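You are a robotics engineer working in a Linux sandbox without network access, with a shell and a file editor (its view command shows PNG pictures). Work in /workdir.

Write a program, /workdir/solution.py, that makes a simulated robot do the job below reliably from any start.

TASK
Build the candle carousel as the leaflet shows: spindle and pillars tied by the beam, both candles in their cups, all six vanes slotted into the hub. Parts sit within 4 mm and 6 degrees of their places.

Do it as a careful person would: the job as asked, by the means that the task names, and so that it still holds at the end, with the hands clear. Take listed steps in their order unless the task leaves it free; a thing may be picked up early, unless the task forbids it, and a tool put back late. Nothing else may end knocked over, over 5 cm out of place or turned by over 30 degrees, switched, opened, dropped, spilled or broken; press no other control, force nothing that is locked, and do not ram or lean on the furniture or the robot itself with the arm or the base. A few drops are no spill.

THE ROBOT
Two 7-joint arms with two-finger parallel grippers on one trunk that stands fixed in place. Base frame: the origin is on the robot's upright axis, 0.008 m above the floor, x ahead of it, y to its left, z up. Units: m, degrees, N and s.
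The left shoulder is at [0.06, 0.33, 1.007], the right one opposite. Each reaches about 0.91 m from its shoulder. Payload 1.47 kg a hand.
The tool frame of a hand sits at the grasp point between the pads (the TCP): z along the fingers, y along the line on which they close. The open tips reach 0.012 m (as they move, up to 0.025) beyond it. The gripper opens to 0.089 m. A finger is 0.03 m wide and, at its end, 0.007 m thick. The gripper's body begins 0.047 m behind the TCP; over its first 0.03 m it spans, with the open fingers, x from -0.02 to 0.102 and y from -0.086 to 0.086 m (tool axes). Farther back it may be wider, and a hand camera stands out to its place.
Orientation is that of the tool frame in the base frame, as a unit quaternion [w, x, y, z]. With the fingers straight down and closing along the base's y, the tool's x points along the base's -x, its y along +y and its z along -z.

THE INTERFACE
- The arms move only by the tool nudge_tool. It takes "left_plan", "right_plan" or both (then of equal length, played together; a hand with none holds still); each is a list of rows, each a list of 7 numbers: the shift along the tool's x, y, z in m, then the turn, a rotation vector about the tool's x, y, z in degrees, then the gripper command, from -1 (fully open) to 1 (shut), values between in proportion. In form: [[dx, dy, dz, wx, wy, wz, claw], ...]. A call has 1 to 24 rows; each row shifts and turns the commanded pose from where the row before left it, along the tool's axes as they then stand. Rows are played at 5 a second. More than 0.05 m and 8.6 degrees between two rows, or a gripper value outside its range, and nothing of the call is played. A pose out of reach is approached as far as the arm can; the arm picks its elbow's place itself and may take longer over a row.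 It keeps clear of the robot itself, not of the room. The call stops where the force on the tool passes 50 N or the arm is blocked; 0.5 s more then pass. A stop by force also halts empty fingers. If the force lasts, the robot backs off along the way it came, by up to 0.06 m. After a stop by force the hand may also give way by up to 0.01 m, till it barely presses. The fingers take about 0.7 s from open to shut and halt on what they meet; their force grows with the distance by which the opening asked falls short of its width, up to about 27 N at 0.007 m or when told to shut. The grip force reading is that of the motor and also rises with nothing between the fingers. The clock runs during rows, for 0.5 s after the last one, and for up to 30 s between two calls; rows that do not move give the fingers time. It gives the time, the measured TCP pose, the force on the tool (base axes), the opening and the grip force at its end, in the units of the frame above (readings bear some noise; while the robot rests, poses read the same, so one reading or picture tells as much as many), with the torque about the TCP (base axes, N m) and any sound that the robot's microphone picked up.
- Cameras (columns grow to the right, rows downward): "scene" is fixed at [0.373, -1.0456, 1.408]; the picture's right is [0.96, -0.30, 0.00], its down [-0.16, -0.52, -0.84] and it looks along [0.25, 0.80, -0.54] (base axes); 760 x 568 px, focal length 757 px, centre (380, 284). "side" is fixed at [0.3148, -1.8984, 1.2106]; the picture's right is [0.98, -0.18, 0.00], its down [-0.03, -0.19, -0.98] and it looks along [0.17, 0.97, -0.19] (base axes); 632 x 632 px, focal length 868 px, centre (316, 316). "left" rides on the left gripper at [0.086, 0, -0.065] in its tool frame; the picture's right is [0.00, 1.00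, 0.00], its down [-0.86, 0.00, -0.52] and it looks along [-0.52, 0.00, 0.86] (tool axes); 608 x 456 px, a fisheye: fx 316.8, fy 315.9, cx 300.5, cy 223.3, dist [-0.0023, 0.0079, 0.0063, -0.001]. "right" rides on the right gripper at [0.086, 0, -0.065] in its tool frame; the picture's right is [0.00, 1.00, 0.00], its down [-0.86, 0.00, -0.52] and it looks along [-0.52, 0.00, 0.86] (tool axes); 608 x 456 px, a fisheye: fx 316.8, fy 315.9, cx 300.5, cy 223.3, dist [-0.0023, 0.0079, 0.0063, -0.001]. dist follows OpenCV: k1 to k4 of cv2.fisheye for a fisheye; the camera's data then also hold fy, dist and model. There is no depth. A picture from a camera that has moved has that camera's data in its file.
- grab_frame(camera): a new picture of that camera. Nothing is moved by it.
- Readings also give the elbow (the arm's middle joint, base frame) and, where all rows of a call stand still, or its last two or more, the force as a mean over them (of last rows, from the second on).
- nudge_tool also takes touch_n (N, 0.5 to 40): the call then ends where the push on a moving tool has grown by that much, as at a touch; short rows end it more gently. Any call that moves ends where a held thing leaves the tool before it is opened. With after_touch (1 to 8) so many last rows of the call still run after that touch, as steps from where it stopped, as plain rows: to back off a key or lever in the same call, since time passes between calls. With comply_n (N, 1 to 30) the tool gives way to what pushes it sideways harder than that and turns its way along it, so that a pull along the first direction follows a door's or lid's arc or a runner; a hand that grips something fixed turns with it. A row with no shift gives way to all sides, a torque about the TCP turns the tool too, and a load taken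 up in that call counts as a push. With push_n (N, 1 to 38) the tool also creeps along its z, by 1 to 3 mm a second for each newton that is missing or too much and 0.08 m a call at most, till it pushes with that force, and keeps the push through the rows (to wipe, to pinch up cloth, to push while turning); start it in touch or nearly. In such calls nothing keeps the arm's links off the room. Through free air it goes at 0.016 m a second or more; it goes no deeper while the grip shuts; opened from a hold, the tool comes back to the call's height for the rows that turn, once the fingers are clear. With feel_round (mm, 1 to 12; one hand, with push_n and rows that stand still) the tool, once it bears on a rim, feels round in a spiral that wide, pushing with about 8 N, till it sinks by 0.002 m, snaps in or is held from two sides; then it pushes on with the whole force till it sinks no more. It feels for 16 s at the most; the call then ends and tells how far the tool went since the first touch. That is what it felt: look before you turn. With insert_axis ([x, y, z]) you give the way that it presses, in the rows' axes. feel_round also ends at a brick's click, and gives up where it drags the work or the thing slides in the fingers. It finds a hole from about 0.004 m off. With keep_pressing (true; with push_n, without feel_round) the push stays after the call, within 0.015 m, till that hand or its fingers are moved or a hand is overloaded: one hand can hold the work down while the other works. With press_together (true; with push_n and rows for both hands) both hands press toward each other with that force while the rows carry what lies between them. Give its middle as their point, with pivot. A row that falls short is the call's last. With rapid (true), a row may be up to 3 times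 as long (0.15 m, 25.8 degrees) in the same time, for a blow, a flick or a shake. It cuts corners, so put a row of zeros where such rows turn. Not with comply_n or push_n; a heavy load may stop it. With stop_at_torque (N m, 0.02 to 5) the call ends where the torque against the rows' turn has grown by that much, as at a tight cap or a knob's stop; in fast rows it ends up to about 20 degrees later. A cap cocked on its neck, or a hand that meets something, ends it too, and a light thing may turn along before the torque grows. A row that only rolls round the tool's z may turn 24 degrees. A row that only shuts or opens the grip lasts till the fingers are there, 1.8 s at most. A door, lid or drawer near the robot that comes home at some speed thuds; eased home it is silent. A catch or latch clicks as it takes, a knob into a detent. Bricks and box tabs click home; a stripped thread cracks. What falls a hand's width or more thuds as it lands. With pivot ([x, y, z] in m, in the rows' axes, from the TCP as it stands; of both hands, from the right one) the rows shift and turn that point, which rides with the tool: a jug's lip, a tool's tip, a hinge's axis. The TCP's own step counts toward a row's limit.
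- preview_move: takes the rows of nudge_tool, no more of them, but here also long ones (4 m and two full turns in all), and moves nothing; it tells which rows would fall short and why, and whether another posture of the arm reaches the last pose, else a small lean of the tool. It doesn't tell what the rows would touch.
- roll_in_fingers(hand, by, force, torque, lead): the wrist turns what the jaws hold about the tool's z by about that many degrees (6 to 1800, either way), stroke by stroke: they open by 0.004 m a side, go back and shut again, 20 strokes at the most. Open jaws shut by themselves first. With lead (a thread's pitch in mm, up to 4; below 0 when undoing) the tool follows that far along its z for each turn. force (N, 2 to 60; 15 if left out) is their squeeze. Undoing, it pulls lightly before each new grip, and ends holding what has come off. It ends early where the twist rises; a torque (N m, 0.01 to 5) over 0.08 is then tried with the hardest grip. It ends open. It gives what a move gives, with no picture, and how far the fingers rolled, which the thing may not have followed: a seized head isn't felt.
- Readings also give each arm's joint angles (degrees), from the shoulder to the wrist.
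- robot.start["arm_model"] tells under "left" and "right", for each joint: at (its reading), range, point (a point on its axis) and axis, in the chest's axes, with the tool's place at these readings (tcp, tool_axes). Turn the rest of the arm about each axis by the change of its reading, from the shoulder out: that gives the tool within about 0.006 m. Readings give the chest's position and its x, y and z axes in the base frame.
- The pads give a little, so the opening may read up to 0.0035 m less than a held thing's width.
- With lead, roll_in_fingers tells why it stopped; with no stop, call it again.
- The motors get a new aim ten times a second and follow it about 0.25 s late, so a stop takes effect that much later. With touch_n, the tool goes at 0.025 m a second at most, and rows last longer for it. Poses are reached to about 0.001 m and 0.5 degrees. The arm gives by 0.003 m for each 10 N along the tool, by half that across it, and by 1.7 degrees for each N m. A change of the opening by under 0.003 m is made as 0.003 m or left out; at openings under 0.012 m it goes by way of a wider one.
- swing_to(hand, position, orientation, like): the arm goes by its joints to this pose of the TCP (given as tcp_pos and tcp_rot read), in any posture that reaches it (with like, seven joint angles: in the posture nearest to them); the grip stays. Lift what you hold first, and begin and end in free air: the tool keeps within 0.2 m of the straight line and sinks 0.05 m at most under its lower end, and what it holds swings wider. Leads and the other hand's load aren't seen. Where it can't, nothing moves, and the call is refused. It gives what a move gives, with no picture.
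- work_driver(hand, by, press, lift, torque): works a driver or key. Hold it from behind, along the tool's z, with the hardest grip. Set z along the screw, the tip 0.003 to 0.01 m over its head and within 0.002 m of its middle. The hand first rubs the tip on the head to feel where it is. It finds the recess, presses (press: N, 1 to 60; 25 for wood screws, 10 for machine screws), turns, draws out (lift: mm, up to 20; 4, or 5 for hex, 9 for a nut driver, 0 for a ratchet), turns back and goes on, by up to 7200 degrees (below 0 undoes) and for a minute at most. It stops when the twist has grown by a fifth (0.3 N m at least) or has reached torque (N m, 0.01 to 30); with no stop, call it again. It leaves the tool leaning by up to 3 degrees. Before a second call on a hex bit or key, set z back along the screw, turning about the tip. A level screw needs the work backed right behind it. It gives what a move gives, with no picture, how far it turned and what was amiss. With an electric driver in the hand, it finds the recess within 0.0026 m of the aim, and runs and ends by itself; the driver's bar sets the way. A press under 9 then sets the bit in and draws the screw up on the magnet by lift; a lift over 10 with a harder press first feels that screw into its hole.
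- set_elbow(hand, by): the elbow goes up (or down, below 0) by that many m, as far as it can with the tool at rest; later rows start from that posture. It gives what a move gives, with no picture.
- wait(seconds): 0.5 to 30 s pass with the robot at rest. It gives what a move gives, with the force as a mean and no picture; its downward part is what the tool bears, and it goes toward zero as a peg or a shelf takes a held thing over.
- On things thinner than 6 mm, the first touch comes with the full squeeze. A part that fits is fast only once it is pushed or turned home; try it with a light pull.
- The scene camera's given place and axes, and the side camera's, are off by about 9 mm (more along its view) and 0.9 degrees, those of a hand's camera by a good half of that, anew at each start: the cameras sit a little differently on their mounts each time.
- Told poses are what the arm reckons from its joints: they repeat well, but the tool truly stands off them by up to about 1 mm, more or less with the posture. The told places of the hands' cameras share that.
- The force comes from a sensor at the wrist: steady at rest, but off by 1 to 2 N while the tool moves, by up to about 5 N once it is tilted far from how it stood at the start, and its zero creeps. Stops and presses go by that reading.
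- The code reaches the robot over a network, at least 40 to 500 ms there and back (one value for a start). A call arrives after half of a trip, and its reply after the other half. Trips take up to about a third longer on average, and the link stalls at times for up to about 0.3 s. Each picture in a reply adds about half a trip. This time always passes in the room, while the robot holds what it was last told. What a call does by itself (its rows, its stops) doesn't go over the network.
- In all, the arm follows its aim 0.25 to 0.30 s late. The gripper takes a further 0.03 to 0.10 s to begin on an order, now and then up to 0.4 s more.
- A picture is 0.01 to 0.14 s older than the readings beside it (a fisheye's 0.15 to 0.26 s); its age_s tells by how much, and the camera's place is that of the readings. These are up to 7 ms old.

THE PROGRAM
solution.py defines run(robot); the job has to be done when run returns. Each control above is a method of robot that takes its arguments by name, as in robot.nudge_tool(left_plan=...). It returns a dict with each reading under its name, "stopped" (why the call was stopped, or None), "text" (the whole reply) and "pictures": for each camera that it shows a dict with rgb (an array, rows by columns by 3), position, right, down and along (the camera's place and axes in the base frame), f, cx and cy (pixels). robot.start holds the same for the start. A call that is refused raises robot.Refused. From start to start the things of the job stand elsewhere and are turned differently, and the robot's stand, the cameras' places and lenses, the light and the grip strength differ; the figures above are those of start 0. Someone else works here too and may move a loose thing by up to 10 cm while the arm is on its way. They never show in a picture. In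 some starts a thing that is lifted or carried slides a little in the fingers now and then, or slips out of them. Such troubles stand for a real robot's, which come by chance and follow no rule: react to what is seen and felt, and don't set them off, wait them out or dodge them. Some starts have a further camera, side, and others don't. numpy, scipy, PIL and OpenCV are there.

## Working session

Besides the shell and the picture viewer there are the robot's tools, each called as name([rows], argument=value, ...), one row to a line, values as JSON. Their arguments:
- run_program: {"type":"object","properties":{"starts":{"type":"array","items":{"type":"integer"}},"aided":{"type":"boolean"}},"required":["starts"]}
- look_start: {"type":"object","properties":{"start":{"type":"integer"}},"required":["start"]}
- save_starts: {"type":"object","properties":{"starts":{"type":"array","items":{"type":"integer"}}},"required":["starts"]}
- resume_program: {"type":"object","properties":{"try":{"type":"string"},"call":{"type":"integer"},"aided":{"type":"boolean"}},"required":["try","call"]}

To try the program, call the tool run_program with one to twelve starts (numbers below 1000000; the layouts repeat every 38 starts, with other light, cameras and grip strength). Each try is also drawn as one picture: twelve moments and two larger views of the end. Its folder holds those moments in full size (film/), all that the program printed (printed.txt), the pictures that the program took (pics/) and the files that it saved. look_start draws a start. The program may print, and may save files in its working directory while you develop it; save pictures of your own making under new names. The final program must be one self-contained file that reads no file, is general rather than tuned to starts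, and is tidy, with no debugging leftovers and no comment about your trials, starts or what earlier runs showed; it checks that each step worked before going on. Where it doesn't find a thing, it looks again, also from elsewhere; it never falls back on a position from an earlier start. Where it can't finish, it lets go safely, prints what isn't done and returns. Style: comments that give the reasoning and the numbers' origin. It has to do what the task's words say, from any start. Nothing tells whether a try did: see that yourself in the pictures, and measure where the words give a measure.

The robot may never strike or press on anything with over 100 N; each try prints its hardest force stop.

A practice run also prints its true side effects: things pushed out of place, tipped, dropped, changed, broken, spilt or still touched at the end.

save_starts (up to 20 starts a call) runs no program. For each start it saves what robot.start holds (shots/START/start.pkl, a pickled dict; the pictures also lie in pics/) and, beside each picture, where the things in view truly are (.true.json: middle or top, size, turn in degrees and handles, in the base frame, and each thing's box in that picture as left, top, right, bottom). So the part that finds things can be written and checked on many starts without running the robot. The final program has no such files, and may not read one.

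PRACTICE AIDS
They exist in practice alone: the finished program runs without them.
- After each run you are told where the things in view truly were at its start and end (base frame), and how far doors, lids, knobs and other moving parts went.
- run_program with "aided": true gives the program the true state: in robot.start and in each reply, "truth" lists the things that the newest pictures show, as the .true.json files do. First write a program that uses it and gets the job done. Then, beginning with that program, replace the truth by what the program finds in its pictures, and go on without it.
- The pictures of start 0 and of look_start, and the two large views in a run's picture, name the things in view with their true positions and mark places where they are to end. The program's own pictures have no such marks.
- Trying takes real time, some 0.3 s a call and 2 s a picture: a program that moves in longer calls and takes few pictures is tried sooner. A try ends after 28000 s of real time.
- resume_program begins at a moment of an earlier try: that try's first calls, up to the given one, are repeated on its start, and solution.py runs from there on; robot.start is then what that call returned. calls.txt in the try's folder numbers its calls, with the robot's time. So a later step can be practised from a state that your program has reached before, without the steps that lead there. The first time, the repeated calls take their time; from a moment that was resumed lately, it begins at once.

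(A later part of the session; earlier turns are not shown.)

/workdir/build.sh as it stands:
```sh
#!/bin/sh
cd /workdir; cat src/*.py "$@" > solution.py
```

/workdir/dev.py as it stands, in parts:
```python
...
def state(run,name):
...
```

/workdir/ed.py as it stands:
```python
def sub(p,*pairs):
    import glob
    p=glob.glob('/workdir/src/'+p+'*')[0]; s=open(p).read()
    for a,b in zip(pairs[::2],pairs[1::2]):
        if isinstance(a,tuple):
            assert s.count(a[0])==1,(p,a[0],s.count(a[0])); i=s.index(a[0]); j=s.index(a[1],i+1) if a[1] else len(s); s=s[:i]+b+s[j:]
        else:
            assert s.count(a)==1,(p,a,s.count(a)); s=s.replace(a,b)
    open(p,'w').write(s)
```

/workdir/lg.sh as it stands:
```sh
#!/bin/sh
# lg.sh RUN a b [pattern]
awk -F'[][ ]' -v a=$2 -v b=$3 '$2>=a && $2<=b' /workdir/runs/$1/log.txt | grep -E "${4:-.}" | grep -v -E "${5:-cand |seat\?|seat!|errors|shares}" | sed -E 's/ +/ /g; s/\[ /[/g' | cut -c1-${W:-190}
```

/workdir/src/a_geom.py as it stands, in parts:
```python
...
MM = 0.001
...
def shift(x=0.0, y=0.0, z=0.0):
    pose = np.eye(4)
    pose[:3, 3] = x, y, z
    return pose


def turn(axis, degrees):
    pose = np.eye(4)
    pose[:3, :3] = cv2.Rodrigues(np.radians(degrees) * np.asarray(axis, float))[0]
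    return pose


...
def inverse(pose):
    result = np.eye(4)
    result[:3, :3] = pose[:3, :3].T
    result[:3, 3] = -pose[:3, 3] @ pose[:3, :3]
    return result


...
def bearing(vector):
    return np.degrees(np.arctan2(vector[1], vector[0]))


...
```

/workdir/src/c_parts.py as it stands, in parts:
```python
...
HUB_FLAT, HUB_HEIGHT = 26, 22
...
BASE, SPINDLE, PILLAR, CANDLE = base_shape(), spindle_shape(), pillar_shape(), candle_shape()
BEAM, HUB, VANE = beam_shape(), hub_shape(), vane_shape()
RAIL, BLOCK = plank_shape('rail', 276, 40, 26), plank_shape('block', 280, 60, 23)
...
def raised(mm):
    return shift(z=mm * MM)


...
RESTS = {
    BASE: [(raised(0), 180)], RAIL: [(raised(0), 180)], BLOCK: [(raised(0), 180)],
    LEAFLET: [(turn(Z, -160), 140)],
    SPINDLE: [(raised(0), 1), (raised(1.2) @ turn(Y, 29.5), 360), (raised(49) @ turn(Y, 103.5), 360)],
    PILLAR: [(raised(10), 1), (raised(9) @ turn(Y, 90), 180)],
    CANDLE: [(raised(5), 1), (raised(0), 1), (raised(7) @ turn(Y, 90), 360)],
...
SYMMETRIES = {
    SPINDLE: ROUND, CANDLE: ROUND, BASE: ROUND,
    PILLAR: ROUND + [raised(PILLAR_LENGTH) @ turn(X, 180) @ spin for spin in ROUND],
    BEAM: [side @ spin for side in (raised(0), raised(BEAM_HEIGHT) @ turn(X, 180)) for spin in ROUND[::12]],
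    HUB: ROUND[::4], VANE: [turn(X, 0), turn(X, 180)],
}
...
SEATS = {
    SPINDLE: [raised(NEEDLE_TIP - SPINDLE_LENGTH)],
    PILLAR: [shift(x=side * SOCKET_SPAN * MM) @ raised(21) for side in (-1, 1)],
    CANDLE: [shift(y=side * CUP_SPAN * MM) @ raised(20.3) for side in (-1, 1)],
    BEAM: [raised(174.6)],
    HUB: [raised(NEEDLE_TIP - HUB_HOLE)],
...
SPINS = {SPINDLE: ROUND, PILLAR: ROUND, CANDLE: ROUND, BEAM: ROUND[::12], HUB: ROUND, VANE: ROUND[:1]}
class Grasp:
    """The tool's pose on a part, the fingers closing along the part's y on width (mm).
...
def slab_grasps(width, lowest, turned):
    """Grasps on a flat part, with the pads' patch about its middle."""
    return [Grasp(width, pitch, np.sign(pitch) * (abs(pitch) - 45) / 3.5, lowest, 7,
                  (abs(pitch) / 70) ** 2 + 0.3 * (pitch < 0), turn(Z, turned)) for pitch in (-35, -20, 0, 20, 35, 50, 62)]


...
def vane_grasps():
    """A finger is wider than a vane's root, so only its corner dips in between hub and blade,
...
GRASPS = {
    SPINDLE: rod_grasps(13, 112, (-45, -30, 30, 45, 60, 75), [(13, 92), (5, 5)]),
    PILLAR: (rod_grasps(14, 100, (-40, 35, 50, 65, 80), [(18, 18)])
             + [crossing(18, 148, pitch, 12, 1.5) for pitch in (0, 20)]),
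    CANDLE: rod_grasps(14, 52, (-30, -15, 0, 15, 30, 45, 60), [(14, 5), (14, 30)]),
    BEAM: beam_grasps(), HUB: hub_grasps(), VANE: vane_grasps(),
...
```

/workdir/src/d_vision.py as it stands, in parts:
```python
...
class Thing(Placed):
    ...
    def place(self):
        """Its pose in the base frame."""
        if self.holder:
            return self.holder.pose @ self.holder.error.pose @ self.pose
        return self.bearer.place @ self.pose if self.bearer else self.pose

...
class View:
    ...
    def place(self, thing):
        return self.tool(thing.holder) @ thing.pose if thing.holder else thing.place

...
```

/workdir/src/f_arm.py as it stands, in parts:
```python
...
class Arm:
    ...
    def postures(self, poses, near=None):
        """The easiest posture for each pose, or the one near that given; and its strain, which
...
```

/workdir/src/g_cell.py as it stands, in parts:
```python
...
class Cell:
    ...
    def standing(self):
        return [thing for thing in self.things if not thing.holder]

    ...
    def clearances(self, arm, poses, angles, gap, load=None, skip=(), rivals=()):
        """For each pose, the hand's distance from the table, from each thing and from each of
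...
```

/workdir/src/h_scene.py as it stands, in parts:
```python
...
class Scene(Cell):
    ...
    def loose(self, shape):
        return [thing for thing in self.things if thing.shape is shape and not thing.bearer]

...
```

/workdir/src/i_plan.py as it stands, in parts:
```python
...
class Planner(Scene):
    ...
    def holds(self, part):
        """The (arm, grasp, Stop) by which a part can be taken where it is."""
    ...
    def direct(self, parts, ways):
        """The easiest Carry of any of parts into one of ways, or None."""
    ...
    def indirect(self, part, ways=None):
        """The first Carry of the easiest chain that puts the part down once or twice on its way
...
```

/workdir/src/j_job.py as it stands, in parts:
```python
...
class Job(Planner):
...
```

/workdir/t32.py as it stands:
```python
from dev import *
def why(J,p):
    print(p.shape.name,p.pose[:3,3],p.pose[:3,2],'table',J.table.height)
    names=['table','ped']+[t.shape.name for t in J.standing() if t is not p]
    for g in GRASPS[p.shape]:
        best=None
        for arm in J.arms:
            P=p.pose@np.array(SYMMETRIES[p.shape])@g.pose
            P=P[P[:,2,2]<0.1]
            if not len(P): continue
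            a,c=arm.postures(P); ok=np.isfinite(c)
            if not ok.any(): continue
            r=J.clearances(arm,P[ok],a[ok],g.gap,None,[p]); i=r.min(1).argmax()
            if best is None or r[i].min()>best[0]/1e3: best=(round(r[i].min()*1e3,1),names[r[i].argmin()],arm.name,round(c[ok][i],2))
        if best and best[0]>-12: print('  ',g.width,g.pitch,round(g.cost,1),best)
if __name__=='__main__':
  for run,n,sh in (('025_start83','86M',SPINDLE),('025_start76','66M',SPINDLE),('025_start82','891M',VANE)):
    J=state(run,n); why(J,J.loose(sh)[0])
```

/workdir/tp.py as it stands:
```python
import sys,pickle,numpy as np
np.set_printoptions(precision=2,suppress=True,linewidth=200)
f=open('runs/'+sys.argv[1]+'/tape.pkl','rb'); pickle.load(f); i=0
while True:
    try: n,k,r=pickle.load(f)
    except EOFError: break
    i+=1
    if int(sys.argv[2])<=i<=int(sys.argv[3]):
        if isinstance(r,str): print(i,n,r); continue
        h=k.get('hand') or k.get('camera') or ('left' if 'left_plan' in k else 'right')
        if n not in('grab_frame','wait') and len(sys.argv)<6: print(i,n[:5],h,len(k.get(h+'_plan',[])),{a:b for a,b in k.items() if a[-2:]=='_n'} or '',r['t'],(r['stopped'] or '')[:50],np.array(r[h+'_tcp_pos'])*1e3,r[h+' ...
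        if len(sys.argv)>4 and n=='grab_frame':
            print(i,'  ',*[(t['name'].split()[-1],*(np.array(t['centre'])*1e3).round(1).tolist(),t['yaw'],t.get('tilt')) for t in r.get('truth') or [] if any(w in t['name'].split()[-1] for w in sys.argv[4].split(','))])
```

View /workdir/m.jpg

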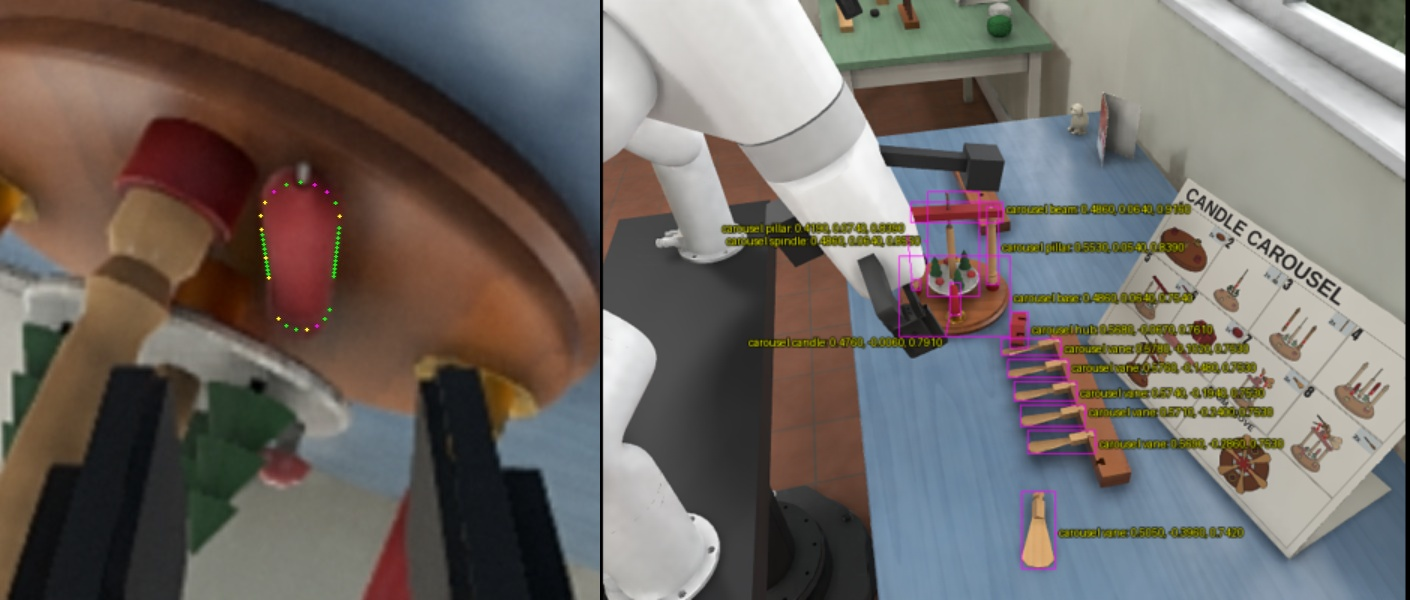

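```bash
cd /workdir; grep -h PLAN runs/026_*/log.txt | grep False | awk '{print $4,$7}' | sort | uniq -c; grep -h "PLAN pillar" runs/02[3-6]_*/log.txt | awk '{print $7}' | sort | uniq -c; python3 - <<'E'
from ed import sub
sub('c_',
"    CANDLE: [(raised(5), 1), (raised(0), 1), (raised(7) @ turn(Y, 90), 360)],",
"""    # By its paint alone a lying candle is the same both ways round, so each way is fitted.
    CANDLE: [(raised(5), 1), (raised(0), 1)] + [(raised(7) @ turn(Y, way), 180) for way in (90, -90)],""",
('def hub_grasps(','def vane_grasps('),
'''def hub_grasps():
    """The loose grasps are for a fallen hub. Across two corners it is turned over, a quarter
    turn at a time; by its faces it is fetched, standing on edge, from where it has rolled."""
    on_edge = inverse(shift(0, -HUB_HEIGHT / 2 * MM) @ turn(Z, 90) @ RESTS[HUB][2][0])
    return (slab_grasps(2 * HUB_FLAT, 3, 30) + [Grasp(HUB_HEIGHT, 0, 0, 30, 5, 4.0, on_edge, firm=False)]
            + [Grasp(60, pitch, (pitch - 50) / 3, 3, 6, 1.0, side, firm=False)
               for pitch in (30, 45, 60) for side, _ in RESTS[HUB][:2]])


''')
E
cat > t34.py <<'E'
from dev import *
J=state('026_start97','452M'); sh=HUB; p=J.loose(sh)[0]
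for step in range(4):
    t=time.time()
    ways=[SEATS[sh][0]@s for s in SPINS[sh]]
    c=J.direct([p],ways) or J.indirect(p,ways) or J.indirect(p)
    print(len(J.holds(p)),c and (c.arm.name,round(c.cost,2),c.grasp.width,c.grasp.pitch,c.start.angles.round(),c.end.angles.round(),c.end.pose[:3,3],c.end.pose[:3,2],c.way is not None),round(time.time()-t,1))
    if not c or c.way is not None: break
    p.pose=c.end.pose
E
python3 t34.py
cat > one.py <<'E'

_undone = Job.undone
def _few(self):
    u = _undone(self)
    if self.base and not hasattr(self, 'n0'): self.n0 = len(u)
    return u if len(u) >= getattr(self, 'n0', 0) else []
Job.undone = _few
E
./build.sh tap.py one.py
```

```text
      2 beam 0
      1 candle 90
      2 hub 60
      2 vane -25
      1 vane 45
      1 -45
      2 -60
     57 35
     11 50
      1 60
     24 65
      2 75
      3 80
2 ('right', np.float64(8.8), 22, 0, array([ 27.,  32.,  -0., 103.,  -0.,  44., -41.]), array([  28.,    8.,    0.,  142.,   -0.,   30., -122.]), array([ 0.43, -0.13,  0.76]), array([-0.5 , -0.87,  0.  ]), False) 5.5
4 ('left', np.float64(1.51), 60, 60, array([ 63.,  52.,   0.,  74., -26.,  73., -45.]), array([ 47.,  49.,  -1., 130., -13., -59.,   1.]), array([ 0.42, -0.14,  0.73]), array([0., 0., 1.]), False) 5.5
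19 ('left', np.float64(0.16), 52, 0, array([ 53.,  39.,  -0.,  98.,  -0.,  43., -37.]), array([ 32.,   6.,  -0., 110.,   0.,  64.,  -7.]), array([0.49, 0.06, 0.94]), array([-0., -0.,  1.]), True) 1.9
```

resume_program(try="026_start97", call=422)

```text
start 97: the program ran to its end; ended at 1209 s after 146 calls; force stops 0; side effects: none; picture: runs/027_start97/film.png
truly, at the start (base frame, m): carousel base middle [0.486, 0.064, 0.754], turned 172.0 degrees; carousel spindle middle [0.501, 0.509, 0.823], turned 143.0 degrees; carousel pillar middle [0.596, 0.391, 0.828], turned 3.0 degrees; carousel candle middle [0.6, 0.302, 0.776], turned 3.0 degrees; carousel pillar middle [0.598, 0.347, 0.828], turned 3.0 degrees; carousel candle middle [0.602, 0.257, 0.776], turned 3.0 degrees; carousel beam middle [0.413, 0.283, 0.742], turned 138.0 degrees; carousel hub middle [0.405, -0.125, 0.746], turned 27.0 degrees; carousel vane middle [0.578, -0.102, 0.753], turned 177.0 degrees; carousel vane middle [0.576, -0.148, 0.753], turned 177.0 degrees; carousel vane middle [0.574, -0.194, 0.753], turned 177.0 degrees; carousel vane middle [0.571, -0.24, 0.753], turned 177.0 degrees; carousel vane middle [0.569, -0.286, 0.753], turned 177.0 degrees; carousel vane middle [0.505, -0.396, 0.742], turned -107.0 degrees; vane rail middle [0.629, -0.22, 0.748], turned 177.0 degrees; carousel parts block middle [0.596, 0.376, 0.747], turned -87.0 degrees
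truly, at the end (base frame, m): 
The carousel is built.
```

resume_program(try="025_start83", call=39)

```text
start 83: the program ran to its end; ended at 493 s after 196 calls; force stops 0; side effects: none; picture: runs/028_start83/film.png
truly, at the start (base frame, m): carousel base middle [0.561, 0.059, 0.763], turned -95.0 degrees; carousel spindle middle [0.609, 0.498, 0.844], turned -116.0 degrees; carousel pillar middle [0.685, 0.388, 0.837], turned 14.0 degrees; carousel candle middle [0.707, 0.3, 0.785], turned 14.0 degrees; carousel pillar middle [0.696, 0.344, 0.837], turned 14.0 degrees; carousel candle middle [0.718, 0.257, 0.785], turned 14.0 degrees; carousel beam middle [0.522, 0.312, 0.75], turned 131.0 degrees; carousel hub middle [0.348, -0.077, 0.755], turned 60.0 degrees; carousel vane middle [0.494, -0.08, 0.751], turned -4.0 degrees; carousel vane middle [0.55, -0.168, 0.762], turned 171.0 degrees; carousel vane middle [0.542, -0.213, 0.762], turned 171.0 degrees; carousel vane middle [0.535, -0.259, 0.762], turned 171.0 degrees; carousel vane middle [0.528, -0.304, 0.762], turned 171.0 degrees; carousel vane middle [0.439, -0.439, 0.751], turned -128.0 degrees; vane rail middle [0.595, -0.245, 0.757], turned 171.0 degrees; candle carousel leaflet middle [0.787, -0.299, 0.877], turned -97.0 degrees
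truly, at the end (base frame, m): carousel base middle [0.561, 0.059, 0.763], turned -95.0 degrees; carousel spindle middle [0.56, 0.06, 0.864], turned 179.0 degrees; carousel pillar middle [0.685, 0.388, 0.837], turned 14.0 degrees; carousel candle middle [0.707, 0.3, 0.785], turned 14.0 degrees; carousel pillar middle [0.696, 0.344, 0.837], turned 14.0 degrees; carousel candle middle [0.718, 0.257, 0.785], turned 14.0 degrees; carousel beam middle [0.522, 0.312, 0.75], turned 131.0 degrees; carousel hub middle [0.348, -0.077, 0.755], turned 60.0 degrees; carousel vane middle [0.494, -0.08, 0.751], turned -4.0 degrees; carousel vane middle [0.55, -0.168, 0.762], turned 171.0 degrees; carousel vane middle [0.542, -0.213, 0.762], turned 171.0 degrees; carousel vane middle [0.535, -0.259, 0.762], turned 171.0 degrees; carousel vane middle [0.528, -0.304, 0.762], turned 171.0 degrees; carousel vane middle [0.439, -0.439, 0.751], turned -128.0 degrees
spindle 1 of 1: the fingers met something on their way to the spindle
spindle 1 of 1: the fingers met something on their way to the spindle
The carousel is built.
```

resume_program(try="026_start90", call=183)

```text
start 90: the program ran to its end; ended at 819 s after 234 calls; force stops 0; side effects: none; picture: runs/029_start90/film.png
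truly, at the start (base frame, m): carousel base middle [0.642, 0.041, 0.753], turned -9.0 degrees; carousel spindle middle [0.782, 0.465, 0.834], turned 25.0 degrees; carousel pillar middle [0.697, 0.381, 0.827], turned -21.0 degrees; carousel candle middle [0.665, 0.297, 0.775], turned -21.0 degrees; carousel pillar middle [0.681, 0.339, 0.827], turned -21.0 degrees; carousel candle middle [0.649, 0.255, 0.775], turned -21.0 degrees; carousel beam middle [0.526, 0.368, 0.741], turned -152.0 degrees; carousel hub middle [0.446, 0.005, 0.745], turned 170.0 degrees; carousel vane middle [0.432, -0.086, 0.741], turned 170.0 degrees; carousel vane middle [0.626, -0.153, 0.752], turned 174.0 degrees; carousel vane middle [0.622, -0.199, 0.752], turned 174.0 degrees; carousel vane middle [0.504, -0.198, 0.741], turned 55.0 degrees; carousel vane middle [0.613, -0.291, 0.752], turned 174.0 degrees; carousel vane middle [0.515, -0.416, 0.741], turned 40.0 degrees; vane rail middle [0.676, -0.228, 0.747], turned 174.0 degrees; candle carousel leaflet middle [0.828, -0.372, 0.867], turned -103.0 degrees
truly, at the end (base frame, m): carousel base middle [0.642, 0.041, 0.753], turned -9.0 degrees; carousel spindle middle [0.642, 0.041, 0.854], turned -14.0 degrees; carousel pillar middle [0.709, 0.031, 0.838], turned -29.0 degrees; carousel candle middle [0.703, 0.219, 0.741], turned 85.0 degrees; carousel pillar middle [0.575, 0.052, 0.838], turned -44.0 degrees; carousel candle middle [0.653, 0.111, 0.79], turned -61.0 degrees; carousel beam middle [0.526, 0.368, 0.741], turned -152.0 degrees; carousel hub middle [0.446, 0.005, 0.745], turned 170.0 degrees; carousel vane middle [0.432, -0.086, 0.741], turned 170.0 degrees; carousel vane middle [0.626, -0.153, 0.752], turned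 174.0 degrees; carousel vane middle [0.622, -0.199, 0.752], turned 174.0 degrees; carousel vane middle [0.504, -0.198, 0.741], turned 55.0 degrees; carousel vane middle [0.613, -0.291, 0.752], turned 174.0 degrees; carousel vane middle [0.515, -0.416, 0.741], turned 40.0 degrees
candle 2 of 2: no hand can take the candle where it lies
candle 2 of 2: no hand can take the candle where it lies
candle 2 of 2: no hand can take the candle where it lies
candle 2 of 2: no hand can take the candle where it lies
candle 2 of 2: no hand can take the candle where it lies
candle 2 of 2: no hand can take the candle where it lies
candle 2 of 2: no hand can take the candle where it lies
candle 2 of 2: no hand can take the candle where it lies
Not done: candle 2 of 2, beam 1 of 1, hub 1 of 1, vane 1 of 6, vane 2 of 6, vane 3 of 6, vane 4 of 6, vane 5 of 6, vane 6 of 6.
```

```bash
cd /workdir; for r in 027_start97 028_start83; do echo == $r; W=150 ./lg.sh $r 0 999 "MISHAP|PLAN|pre-grasp|gap|put down|PLACED (hub|spi)|STOP"; done; W=150 ./lg.sh 029_start90 0 120 "MISHAP|cand candle 0.[0-9]+ 0.[7-9]" xx | head; ls runs/029_start90/state*M.pkl | head -2; cat > t35.py <<'E'
from t32 import *
n=sorted(int(f.split('state')[1][:-5]) for f in glob.glob('runs/029_start90/state*M.pkl'))[0]
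J=state('029_start90',f'{n}M'); p=J.loose(CANDLE)[0]; why(J,p); print(len(J.holds(p)))
E
python3 t35.py
```

```text
== 027_start97
[55 1017s] PLACED spindle [0.43 -1.29 20.34] [0.43 -1.29 0.14 -4.54 0.49 0.02]
[67 1044s] PLAN pillar left 1.86 -60 [10. 10. 1. 145. 42. 48. -121.] True [59. 43. 0. 82. -32. 106. -30.]
[72 1052s] pre-grasp pillar 0.95 [-0.62 0.64 -0.3 -0.04 0.01 0. ]
[74 1058s] gap 14.1 [0.1 0.6 -0.3]
== 028_start83
[25 117s] PLAN spindle left 4.28 90 [11. 41. -0. 82. 3. 70. 11.] False [25. 56. -1. 72. -22. 22. -81.]
[30 154s] pre-grasp spindle 0.76 [0.21 -0.38 0.68 0.24 -0.01 -0. ]
[32 160s] gap 4.8 [0.4 0.3 0.2]
[36 172s] put down [-0.63 -0.16 -0.38]
[40 176s] PLAN spindle right 0.34 75 [18. 49. 1. 85. 38. 30. 110.] True [37. 41. -0. 129. -3. -65. 1.]
[47 189s] pre-grasp spindle 0.69 [0.88 1.9 -2.94 0.39 0. 0. ]
[48 191s] MISHAP spindle 1 of 1 the fingers met something on their way to the spindle
[79 238s] PLAN spindle right 0.76 75 [22. 46. 1. 96. 24. 7. 121.] True [37. 41. -0. 129. -3. -65. 1.]
[84 268s] pre-grasp spindle 0.76 [0.34 0.57 -0.14 0.2 -0.05 -0. ]
[85 272s] MISHAP spindle 1 of 1 the fingers met something on their way to the spindle
[129 360s] PLAN spindle right 1.89 -60 [21. 49. -3. 109. -11. -30. -30.] True [58. 53. 0. 66. -55. 91. -56.]
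[134 396s] pre-grasp spindle 0.9 [-0.79 -0.45 -0.34 -0.3 0.17 -0. ]
[136 401s] gap 12.8 [0.4 -0.2 0.7]
[161 439s] PLACED spindle [0.84 0.59 21.76] [1.01 -0.18 1.56 -0.1 0.18 0. ]
[28 366s] cand candle 0.7 0.96 293 [0.74 0.22 0.74] [-1. 0.08 0. ] False
[28 366s] cand candle 0.69 0.95 293 [0.74 0.22 0.74] [-1. 0.08 0. ] False
[56 440s] MISHAP candle 2 of 2 no hand can take the candle where it lies
[82 482s] cand candle 0.69 0.95 202 [0.74 0.22 0.74] [-1. 0.08 0. ] False
[82 482s] cand candle 0.68 0.95 200 [0.74 0.22 0.74] [-1. 0.08 0. ] False
[82 482s] MISHAP candle 2 of 2 no hand can take the candle where it lies
[100 528s] cand candle 0.68 0.87 155 [0.67 0.22 0.74] [1. -0.08 -0. ] False
[100 528s] cand candle 0.67 0.95 147 [0.74 0.22 0.74] [-1. 0.08 0. ] False
[100 528s] MISHAP candle 2 of 2 no hand can take the candle where it lies
runs/029_start90/state100M.pkl
runs/029_start90/state122M.pkl
candle [0.74 0.22 0.74] [-1.    0.08  0.  ] table 0.7339860438490321
   14 60 0.0 (np.float64(-10.4), 'block', 'left', np.float64(0.14))
   14 -60 1.3 (np.float64(-6.7), 'table', 'left', np.float64(0.23))
   14 -45 1.5 (np.float64(-8.7), 'block', 'left', np.float64(0.2))
   14 60 1.3 (np.float64(-6.7), 'table', 'left', np.float64(0.23))
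   14 75 1.2 (np.float64(-4.9), 'block', 'left', np.float64(0.58))
   14 90 1.0 (np.float64(-3.5), 'table', 'left', np.float64(1.4))
   14 90 4.0 (np.float64(-2.5), 'table', 'left', np.float64(1.4))
   14 90 4.0 (np.float64(-2.5), 'table', 'left', np.float64(1.67))
   14 90 4.0 (np.float64(-2.5), 'table', 'left', np.float64(1.52))
0
```

View /workdir/runs/027_start97/film.png

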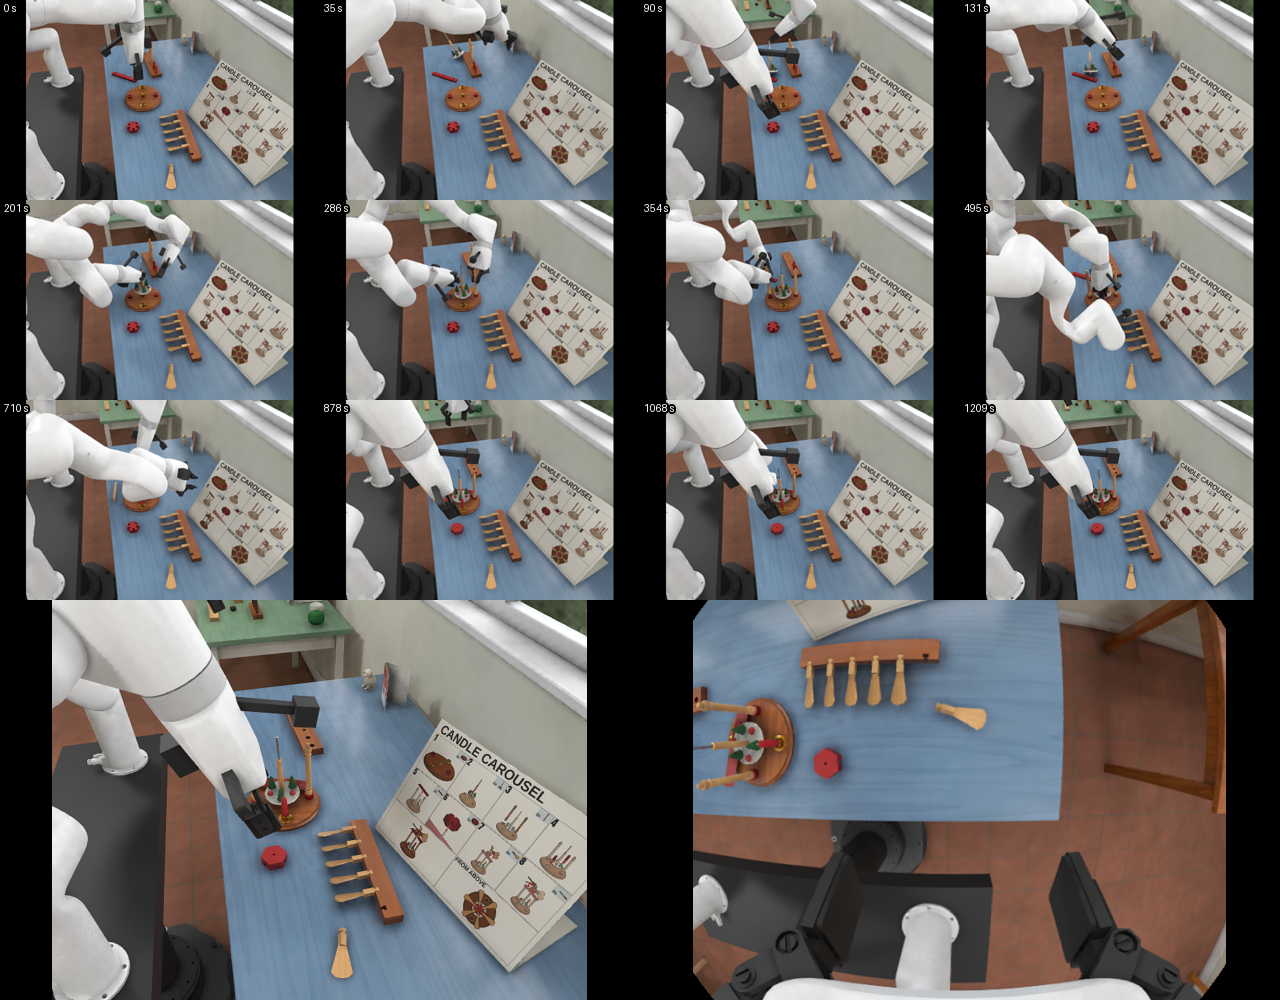

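```bash
cd /workdir; cat > t35.py <<'E'
from t32 import *
for n in ('56M','100M','122M'):
    J=state('029_start90',n); p=J.loose(CANDLE)[0]
    print((p.pose[2,3]-J.table.height)*1e3, p.pose[:3,0], [(t.shape.name,(t.place[:3,3]*1e3).round(),round(bearing(t.place[:,0]))) for t in J.loose(BLOCK)])
    names=['table','ped']+[t.shape.name for t in J.standing() if t is not p]
    for g in GRASPS[CANDLE][-3:]:
        P=p.pose@np.array(SYMMETRIES[CANDLE])@g.pose; P=P[[P[:,2,2].argmin()]]
        for arm in J.arms:
            a,c=arm.postures(P); r=J.clearances(arm,P,a,g.gap,None,[p])[0]
            print('  ',arm.name,P[0,:3,2],P[0,:3,0],a.round(),c,round(r.min()*1e3,1),names[r.argmin()])
    break
print(J.arms[0].limits.T)
E
python3 t35.py; python3 tp.py 028_start83 46 49 | cut -c1-220;  python3 tp.py 028_start83 84 86 | cut -c1-220; python3 - <<'E'
import cv2,numpy as np
d='/workdir/runs/028_start83/'
cv2.imwrite('/workdir/m.jpg',cv2.resize(np.hstack([cv2.imread(d+'snap047.jpg'),cv2.imread(d+'snap084.jpg')]),None,fx=.38,fy=.38,interpolation=cv2.INTER_AREA))
E
```

```text
6.649512598436713 [ 0. -0.  1.] [('block', array([693., 367., 734.]), 69)]
   left [-0.  0. -1.] [-1.    0.08  0.  ] [[   7.   47.    5.   84.   -4.   50. -171.]] [inf] -2.5 block
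   right [-0.  0. -1.] [-1.    0.08  0.  ] [[  41.   79.    0.   26.   -0.   69. -134.]] [inf] -2.5 block
   left [-0.  0. -1.] [-1.    0.08  0.  ] [[   7.   58.    5.   64.   -5.   58. -171.]] [inf] 1.0 table
   right [-0.  0. -1.] [-1.    0.08  0.  ] [[  39.   79.    0.   26.   -0.   68. -136.]] [inf] 1.0 table
   left [-0.  0. -1.] [-1.    0.08  0.  ] [[   6.   52.    5.   75.   -5.   53. -171.]] [inf] 1.0 table
   right [-0.  0. -1.] [-1.    0.08  0.  ] [[  40.   79.    0.   26.   -0.   69. -135.]] [inf] 1.0 table
[[-175. -116. -175.   -3. -175.  -95. -175.]
 [ 175.  118.  175.  181.  175.  178.  175.]]
48 nudge right 15 {'touch_n': 4} 191.2 stopped in row 8 (right hand): the force on the to [716.5 -86.2 804. ] [-0.2, -0.1, -0.2] 28.8 [17, 44, 0, 88, 38, 32, 110] 
49 swing right 0  192.9  [ 712.7 -109.2  902. ] [0.2, -0.3, 0.2] 28.8 [16, 33, -2, 90, 32, 40, 105] 
85 nudge right 15 {'touch_n': 4} 272.1 stopped in row 12 (right hand): the force on the t [717.  -74.5 787.7] [0.3, -0.1, 0.2] 28.8 [22, 44, 1, 98, 25, 7, 121] 
86 nudge right 6  274.0  [690.3 -89.6 833.2] [0.1, -0.2, -0.2] 28.8 [22, 34, 0, 107, 26, 8, 120] 
```

View /workdir/m.jpg

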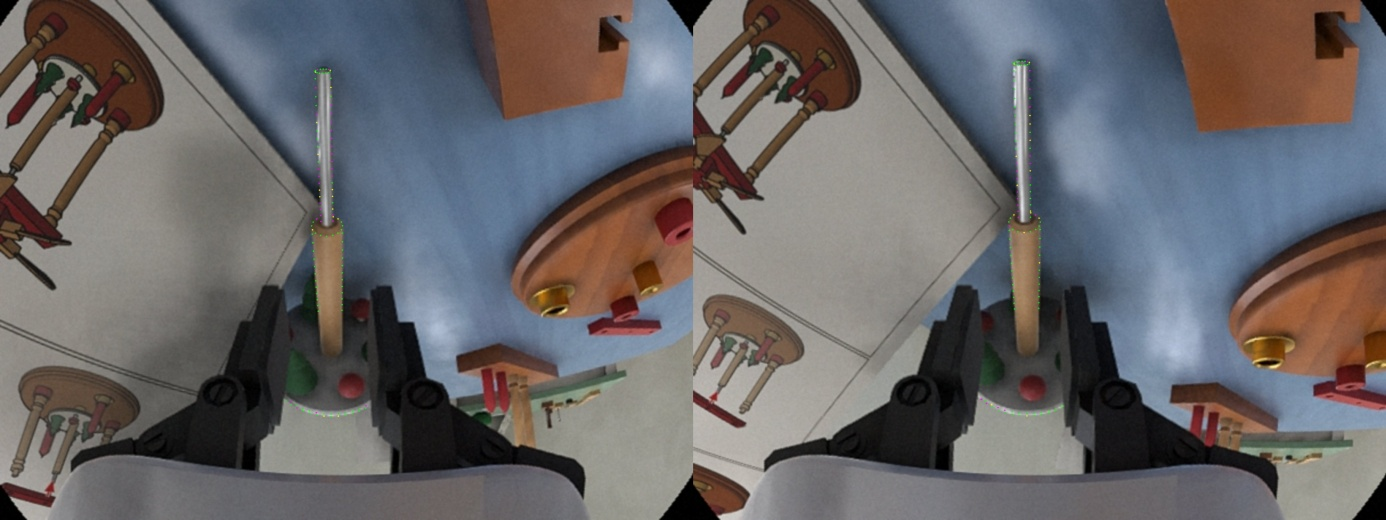

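```bash
cd /workdir && ls && cat build.sh && wc -l src/*.py && grep -n "def rod_grasps" -A70 src/*.py | head -130
```

```text
build.sh
dev.py
e1.py
ed.py
ex5.py
ex6.py
ex7.py
ex8.py
ex9.py
fum.py
hd.py
lg.sh
m.jpg
mont.py
o1.txt
o2.txt
old
one.py
pics
pk.py
pk2.py
q6.py
rp.py
runs
shots
sl.py
sn.py
solution.py
src
st.py
start0
t10.py
t11.py
t12.py
t13.py
t14.py
t15.py
t16.py
t17.py
t18.py
t19.py
t20.py
t21.py
t22.py
t30.py
t31.py
t32.py
t33.py
t34.py
t35.py
t5.py
t6.py
t7.py
t8.py
t9.py
tap.py
tp.py
truth.py
v
#!/bin/sh
cd /workdir; cat src/*.py "$@" > solution.py
   110 src/a_geom.py
   161 src/b_shape.py
   340 src/c_parts.py
   292 src/d_vision.py
   165 src/e_search.py
   228 src/f_arm.py
   202 src/g_cell.py
   294 src/h_scene.py
   139 src/i_plan.py
   443 src/j_job.py
  2374 total
src/c_parts.py:284:def rod_grasps(width, height, pitches, ends):
src/c_parts.py-285-    """Deep grasps, and shallow ones whose tips end 5.5 mm past the axis, for a rod that lies.
src/c_parts.py-286-    The loose grasps, at the (width, height) of ends, fetch one that has rolled against something."""
src/c_parts.py-287-    shallow = [(pitch, (5.5 - FINGER_HALF * np.cos(np.radians(pitch))) / abs(np.sin(np.radians(pitch))))
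src/c_parts.py-288-               for pitch in (-60, -45, 45, 60, 75, 90)]
src/c_parts.py-289-    return ([crossing(width, height, pitch, 12, 0.4 * (pitch < 0)) for pitch in pitches]
src/c_parts.py-290-            + [crossing(width, height, pitch, beyond, 2.0 - abs(pitch) / 90) for pitch, beyond in shallow]
src/c_parts.py-291-            + [crossing(*end, 90, 5.5, 4.0, slack=3, firm=False) for end in [(width, height), *ends]])
src/c_parts.py-292-
src/c_parts.py-293-
src/c_parts.py-294-def slab_grasps(width, lowest, turned):
src/c_parts.py-295-    """Grasps on a flat part, with the pads' patch about its middle."""
src/c_parts.py-296-    return [Grasp(width, pitch, np.sign(pitch) * (abs(pitch) - 45) / 3.5, lowest, 7,
src/c_parts.py-297-                  (abs(pitch) / 70) ** 2 + 0.3 * (pitch < 0), turn(Z, turned)) for pitch in (-35, -20, 0, 20, 35, 50, 62)]
src/c_parts.py-298-
src/c_parts.py-299-
src/c_parts.py-300-def beam_grasps():
src/c_parts.py-301-    """The loose grasps take a fallen beam by an end, or on its side by the top of its broad faces."""
src/c_parts.py-302-    on_side = inverse(shift(0, BEAM_HEIGHT / 2 * MM, 12 * MM) @ turn(X, 90))
src/c_parts.py-303-    return (slab_grasps(24, 2, 0) + [Grasp(24, 0, x, 2, 3, 4.0, firm=False) for x in (-60, 60)]
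src/c_parts.py-304-            + [Grasp(BEAM_HEIGHT, pitch, x, 12.5, 5, 1 + abs(x) / 20, on_side, firm=False)
src/c_parts.py-305-               for pitch, x in ((-30, -8), (0, 0), (30, 8), (0, -60), (0, 60))])
src/c_parts.py-306-
src/c_parts.py-307-
src/c_parts.py-308-def hub_grasps():
src/c_parts.py-309-    """The loose grasps are for a fallen hub. Across two corners it is turned over, a quarter
src/c_parts.py-310-    turn at a time; by its faces it is fetched, standing on edge, from where it has rolled."""
src/c_parts.py-311-    on_edge = inverse(shift(0, -HUB_HEIGHT / 2 * MM) @ turn(Z, 90) @ RESTS[HUB][2][0])
src/c_parts.py-312-    return (slab_grasps(2 * HUB_FLAT, 3, 30) + [Grasp(HUB_HEIGHT, 0, 0, 30, 5, 4.0, on_edge, firm=False)]
src/c_parts.py-313-            + [Grasp(60, pitch, (pitch - 50) / 3, 3, 6, 1.0, side, firm=False)
src/c_parts.py-314-               for pitch in (30, 45, 60) for side, _ in RESTS[HUB][:2]])
src/c_parts.py-315-
src/c_parts.py-316-
src/c_parts.py-317-def vane_grasps():
src/c_parts.py-318-    """A finger is wider than a vane's root, so only its corner dips in between hub and blade,
src/c_parts.py-319-    with the camera over the tenon. The loose grasps pinch a lying vane by its root's edges."""
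src/c_parts.py-320-    grasps = []
src/c_parts.py-321-    for z, pitches, cost in ((-3.5, (35, 42, 50, 58), 0.0), (-1.0, (24, 32, 40, 50, 58), 0.8)):
src/c_parts.py-322-        for pitch in pitches:
src/c_parts.py-323-            slope = np.tan(np.radians(pitch))
src/c_parts.py-324-            nearest, farthest = (6.6 - z) / slope, 21.8 - (5.5 - z) * slope
src/c_parts.py-325-            grasps.append(Grasp(2 * VANE_HALF, pitch, -(nearest + farthest) / 2, z, 3,
src/c_parts.py-326-                                cost + ((pitch - 40) / 30) ** 2, turn(Z, 180)))
src/c_parts.py-327-    for roll, pitch, end in itertools.product((18, 34, 50), (-25, 0, 25, 45), (0, 180)):
src/c_parts.py-328-        grasps.append(Grasp(15.5, pitch, (11 if pitch else 8) * np.cos(np.radians(end)), -5.5, 7,
src/c_parts.py-329-                            1.0 + abs(roll - 34) / 30, turn(X, roll) @ turn(Z, end), firm=False))
src/c_parts.py-330-    return grasps
src/c_parts.py-331-
src/c_parts.py-332-
src/c_parts.py-333-GRASPS = {
src/c_parts.py-334-    SPINDLE: rod_grasps(13, 112, (-45, -30, 30, 45, 60, 75), [(13, 92), (5, 5)]),
src/c_parts.py-335-    PILLAR: (rod_grasps(14, 100, (-40, 35, 50, 65, 80), [(18, 18)])
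src/c_parts.py-336-             + [crossing(18, 148, pitch, 12, 1.5) for pitch in (0, 20)]),
src/c_parts.py-337-    CANDLE: rod_grasps(14, 52, (-30, -15, 0, 15, 30, 45, 60), [(14, 5), (14, 30)]),
src/c_parts.py-338-    BEAM: beam_grasps(), HUB: hub_grasps(), VANE: vane_grasps(),
src/c_parts.py-339-}
src/c_parts.py-340-HANDLES = GRASPS[VANE][:4]
```

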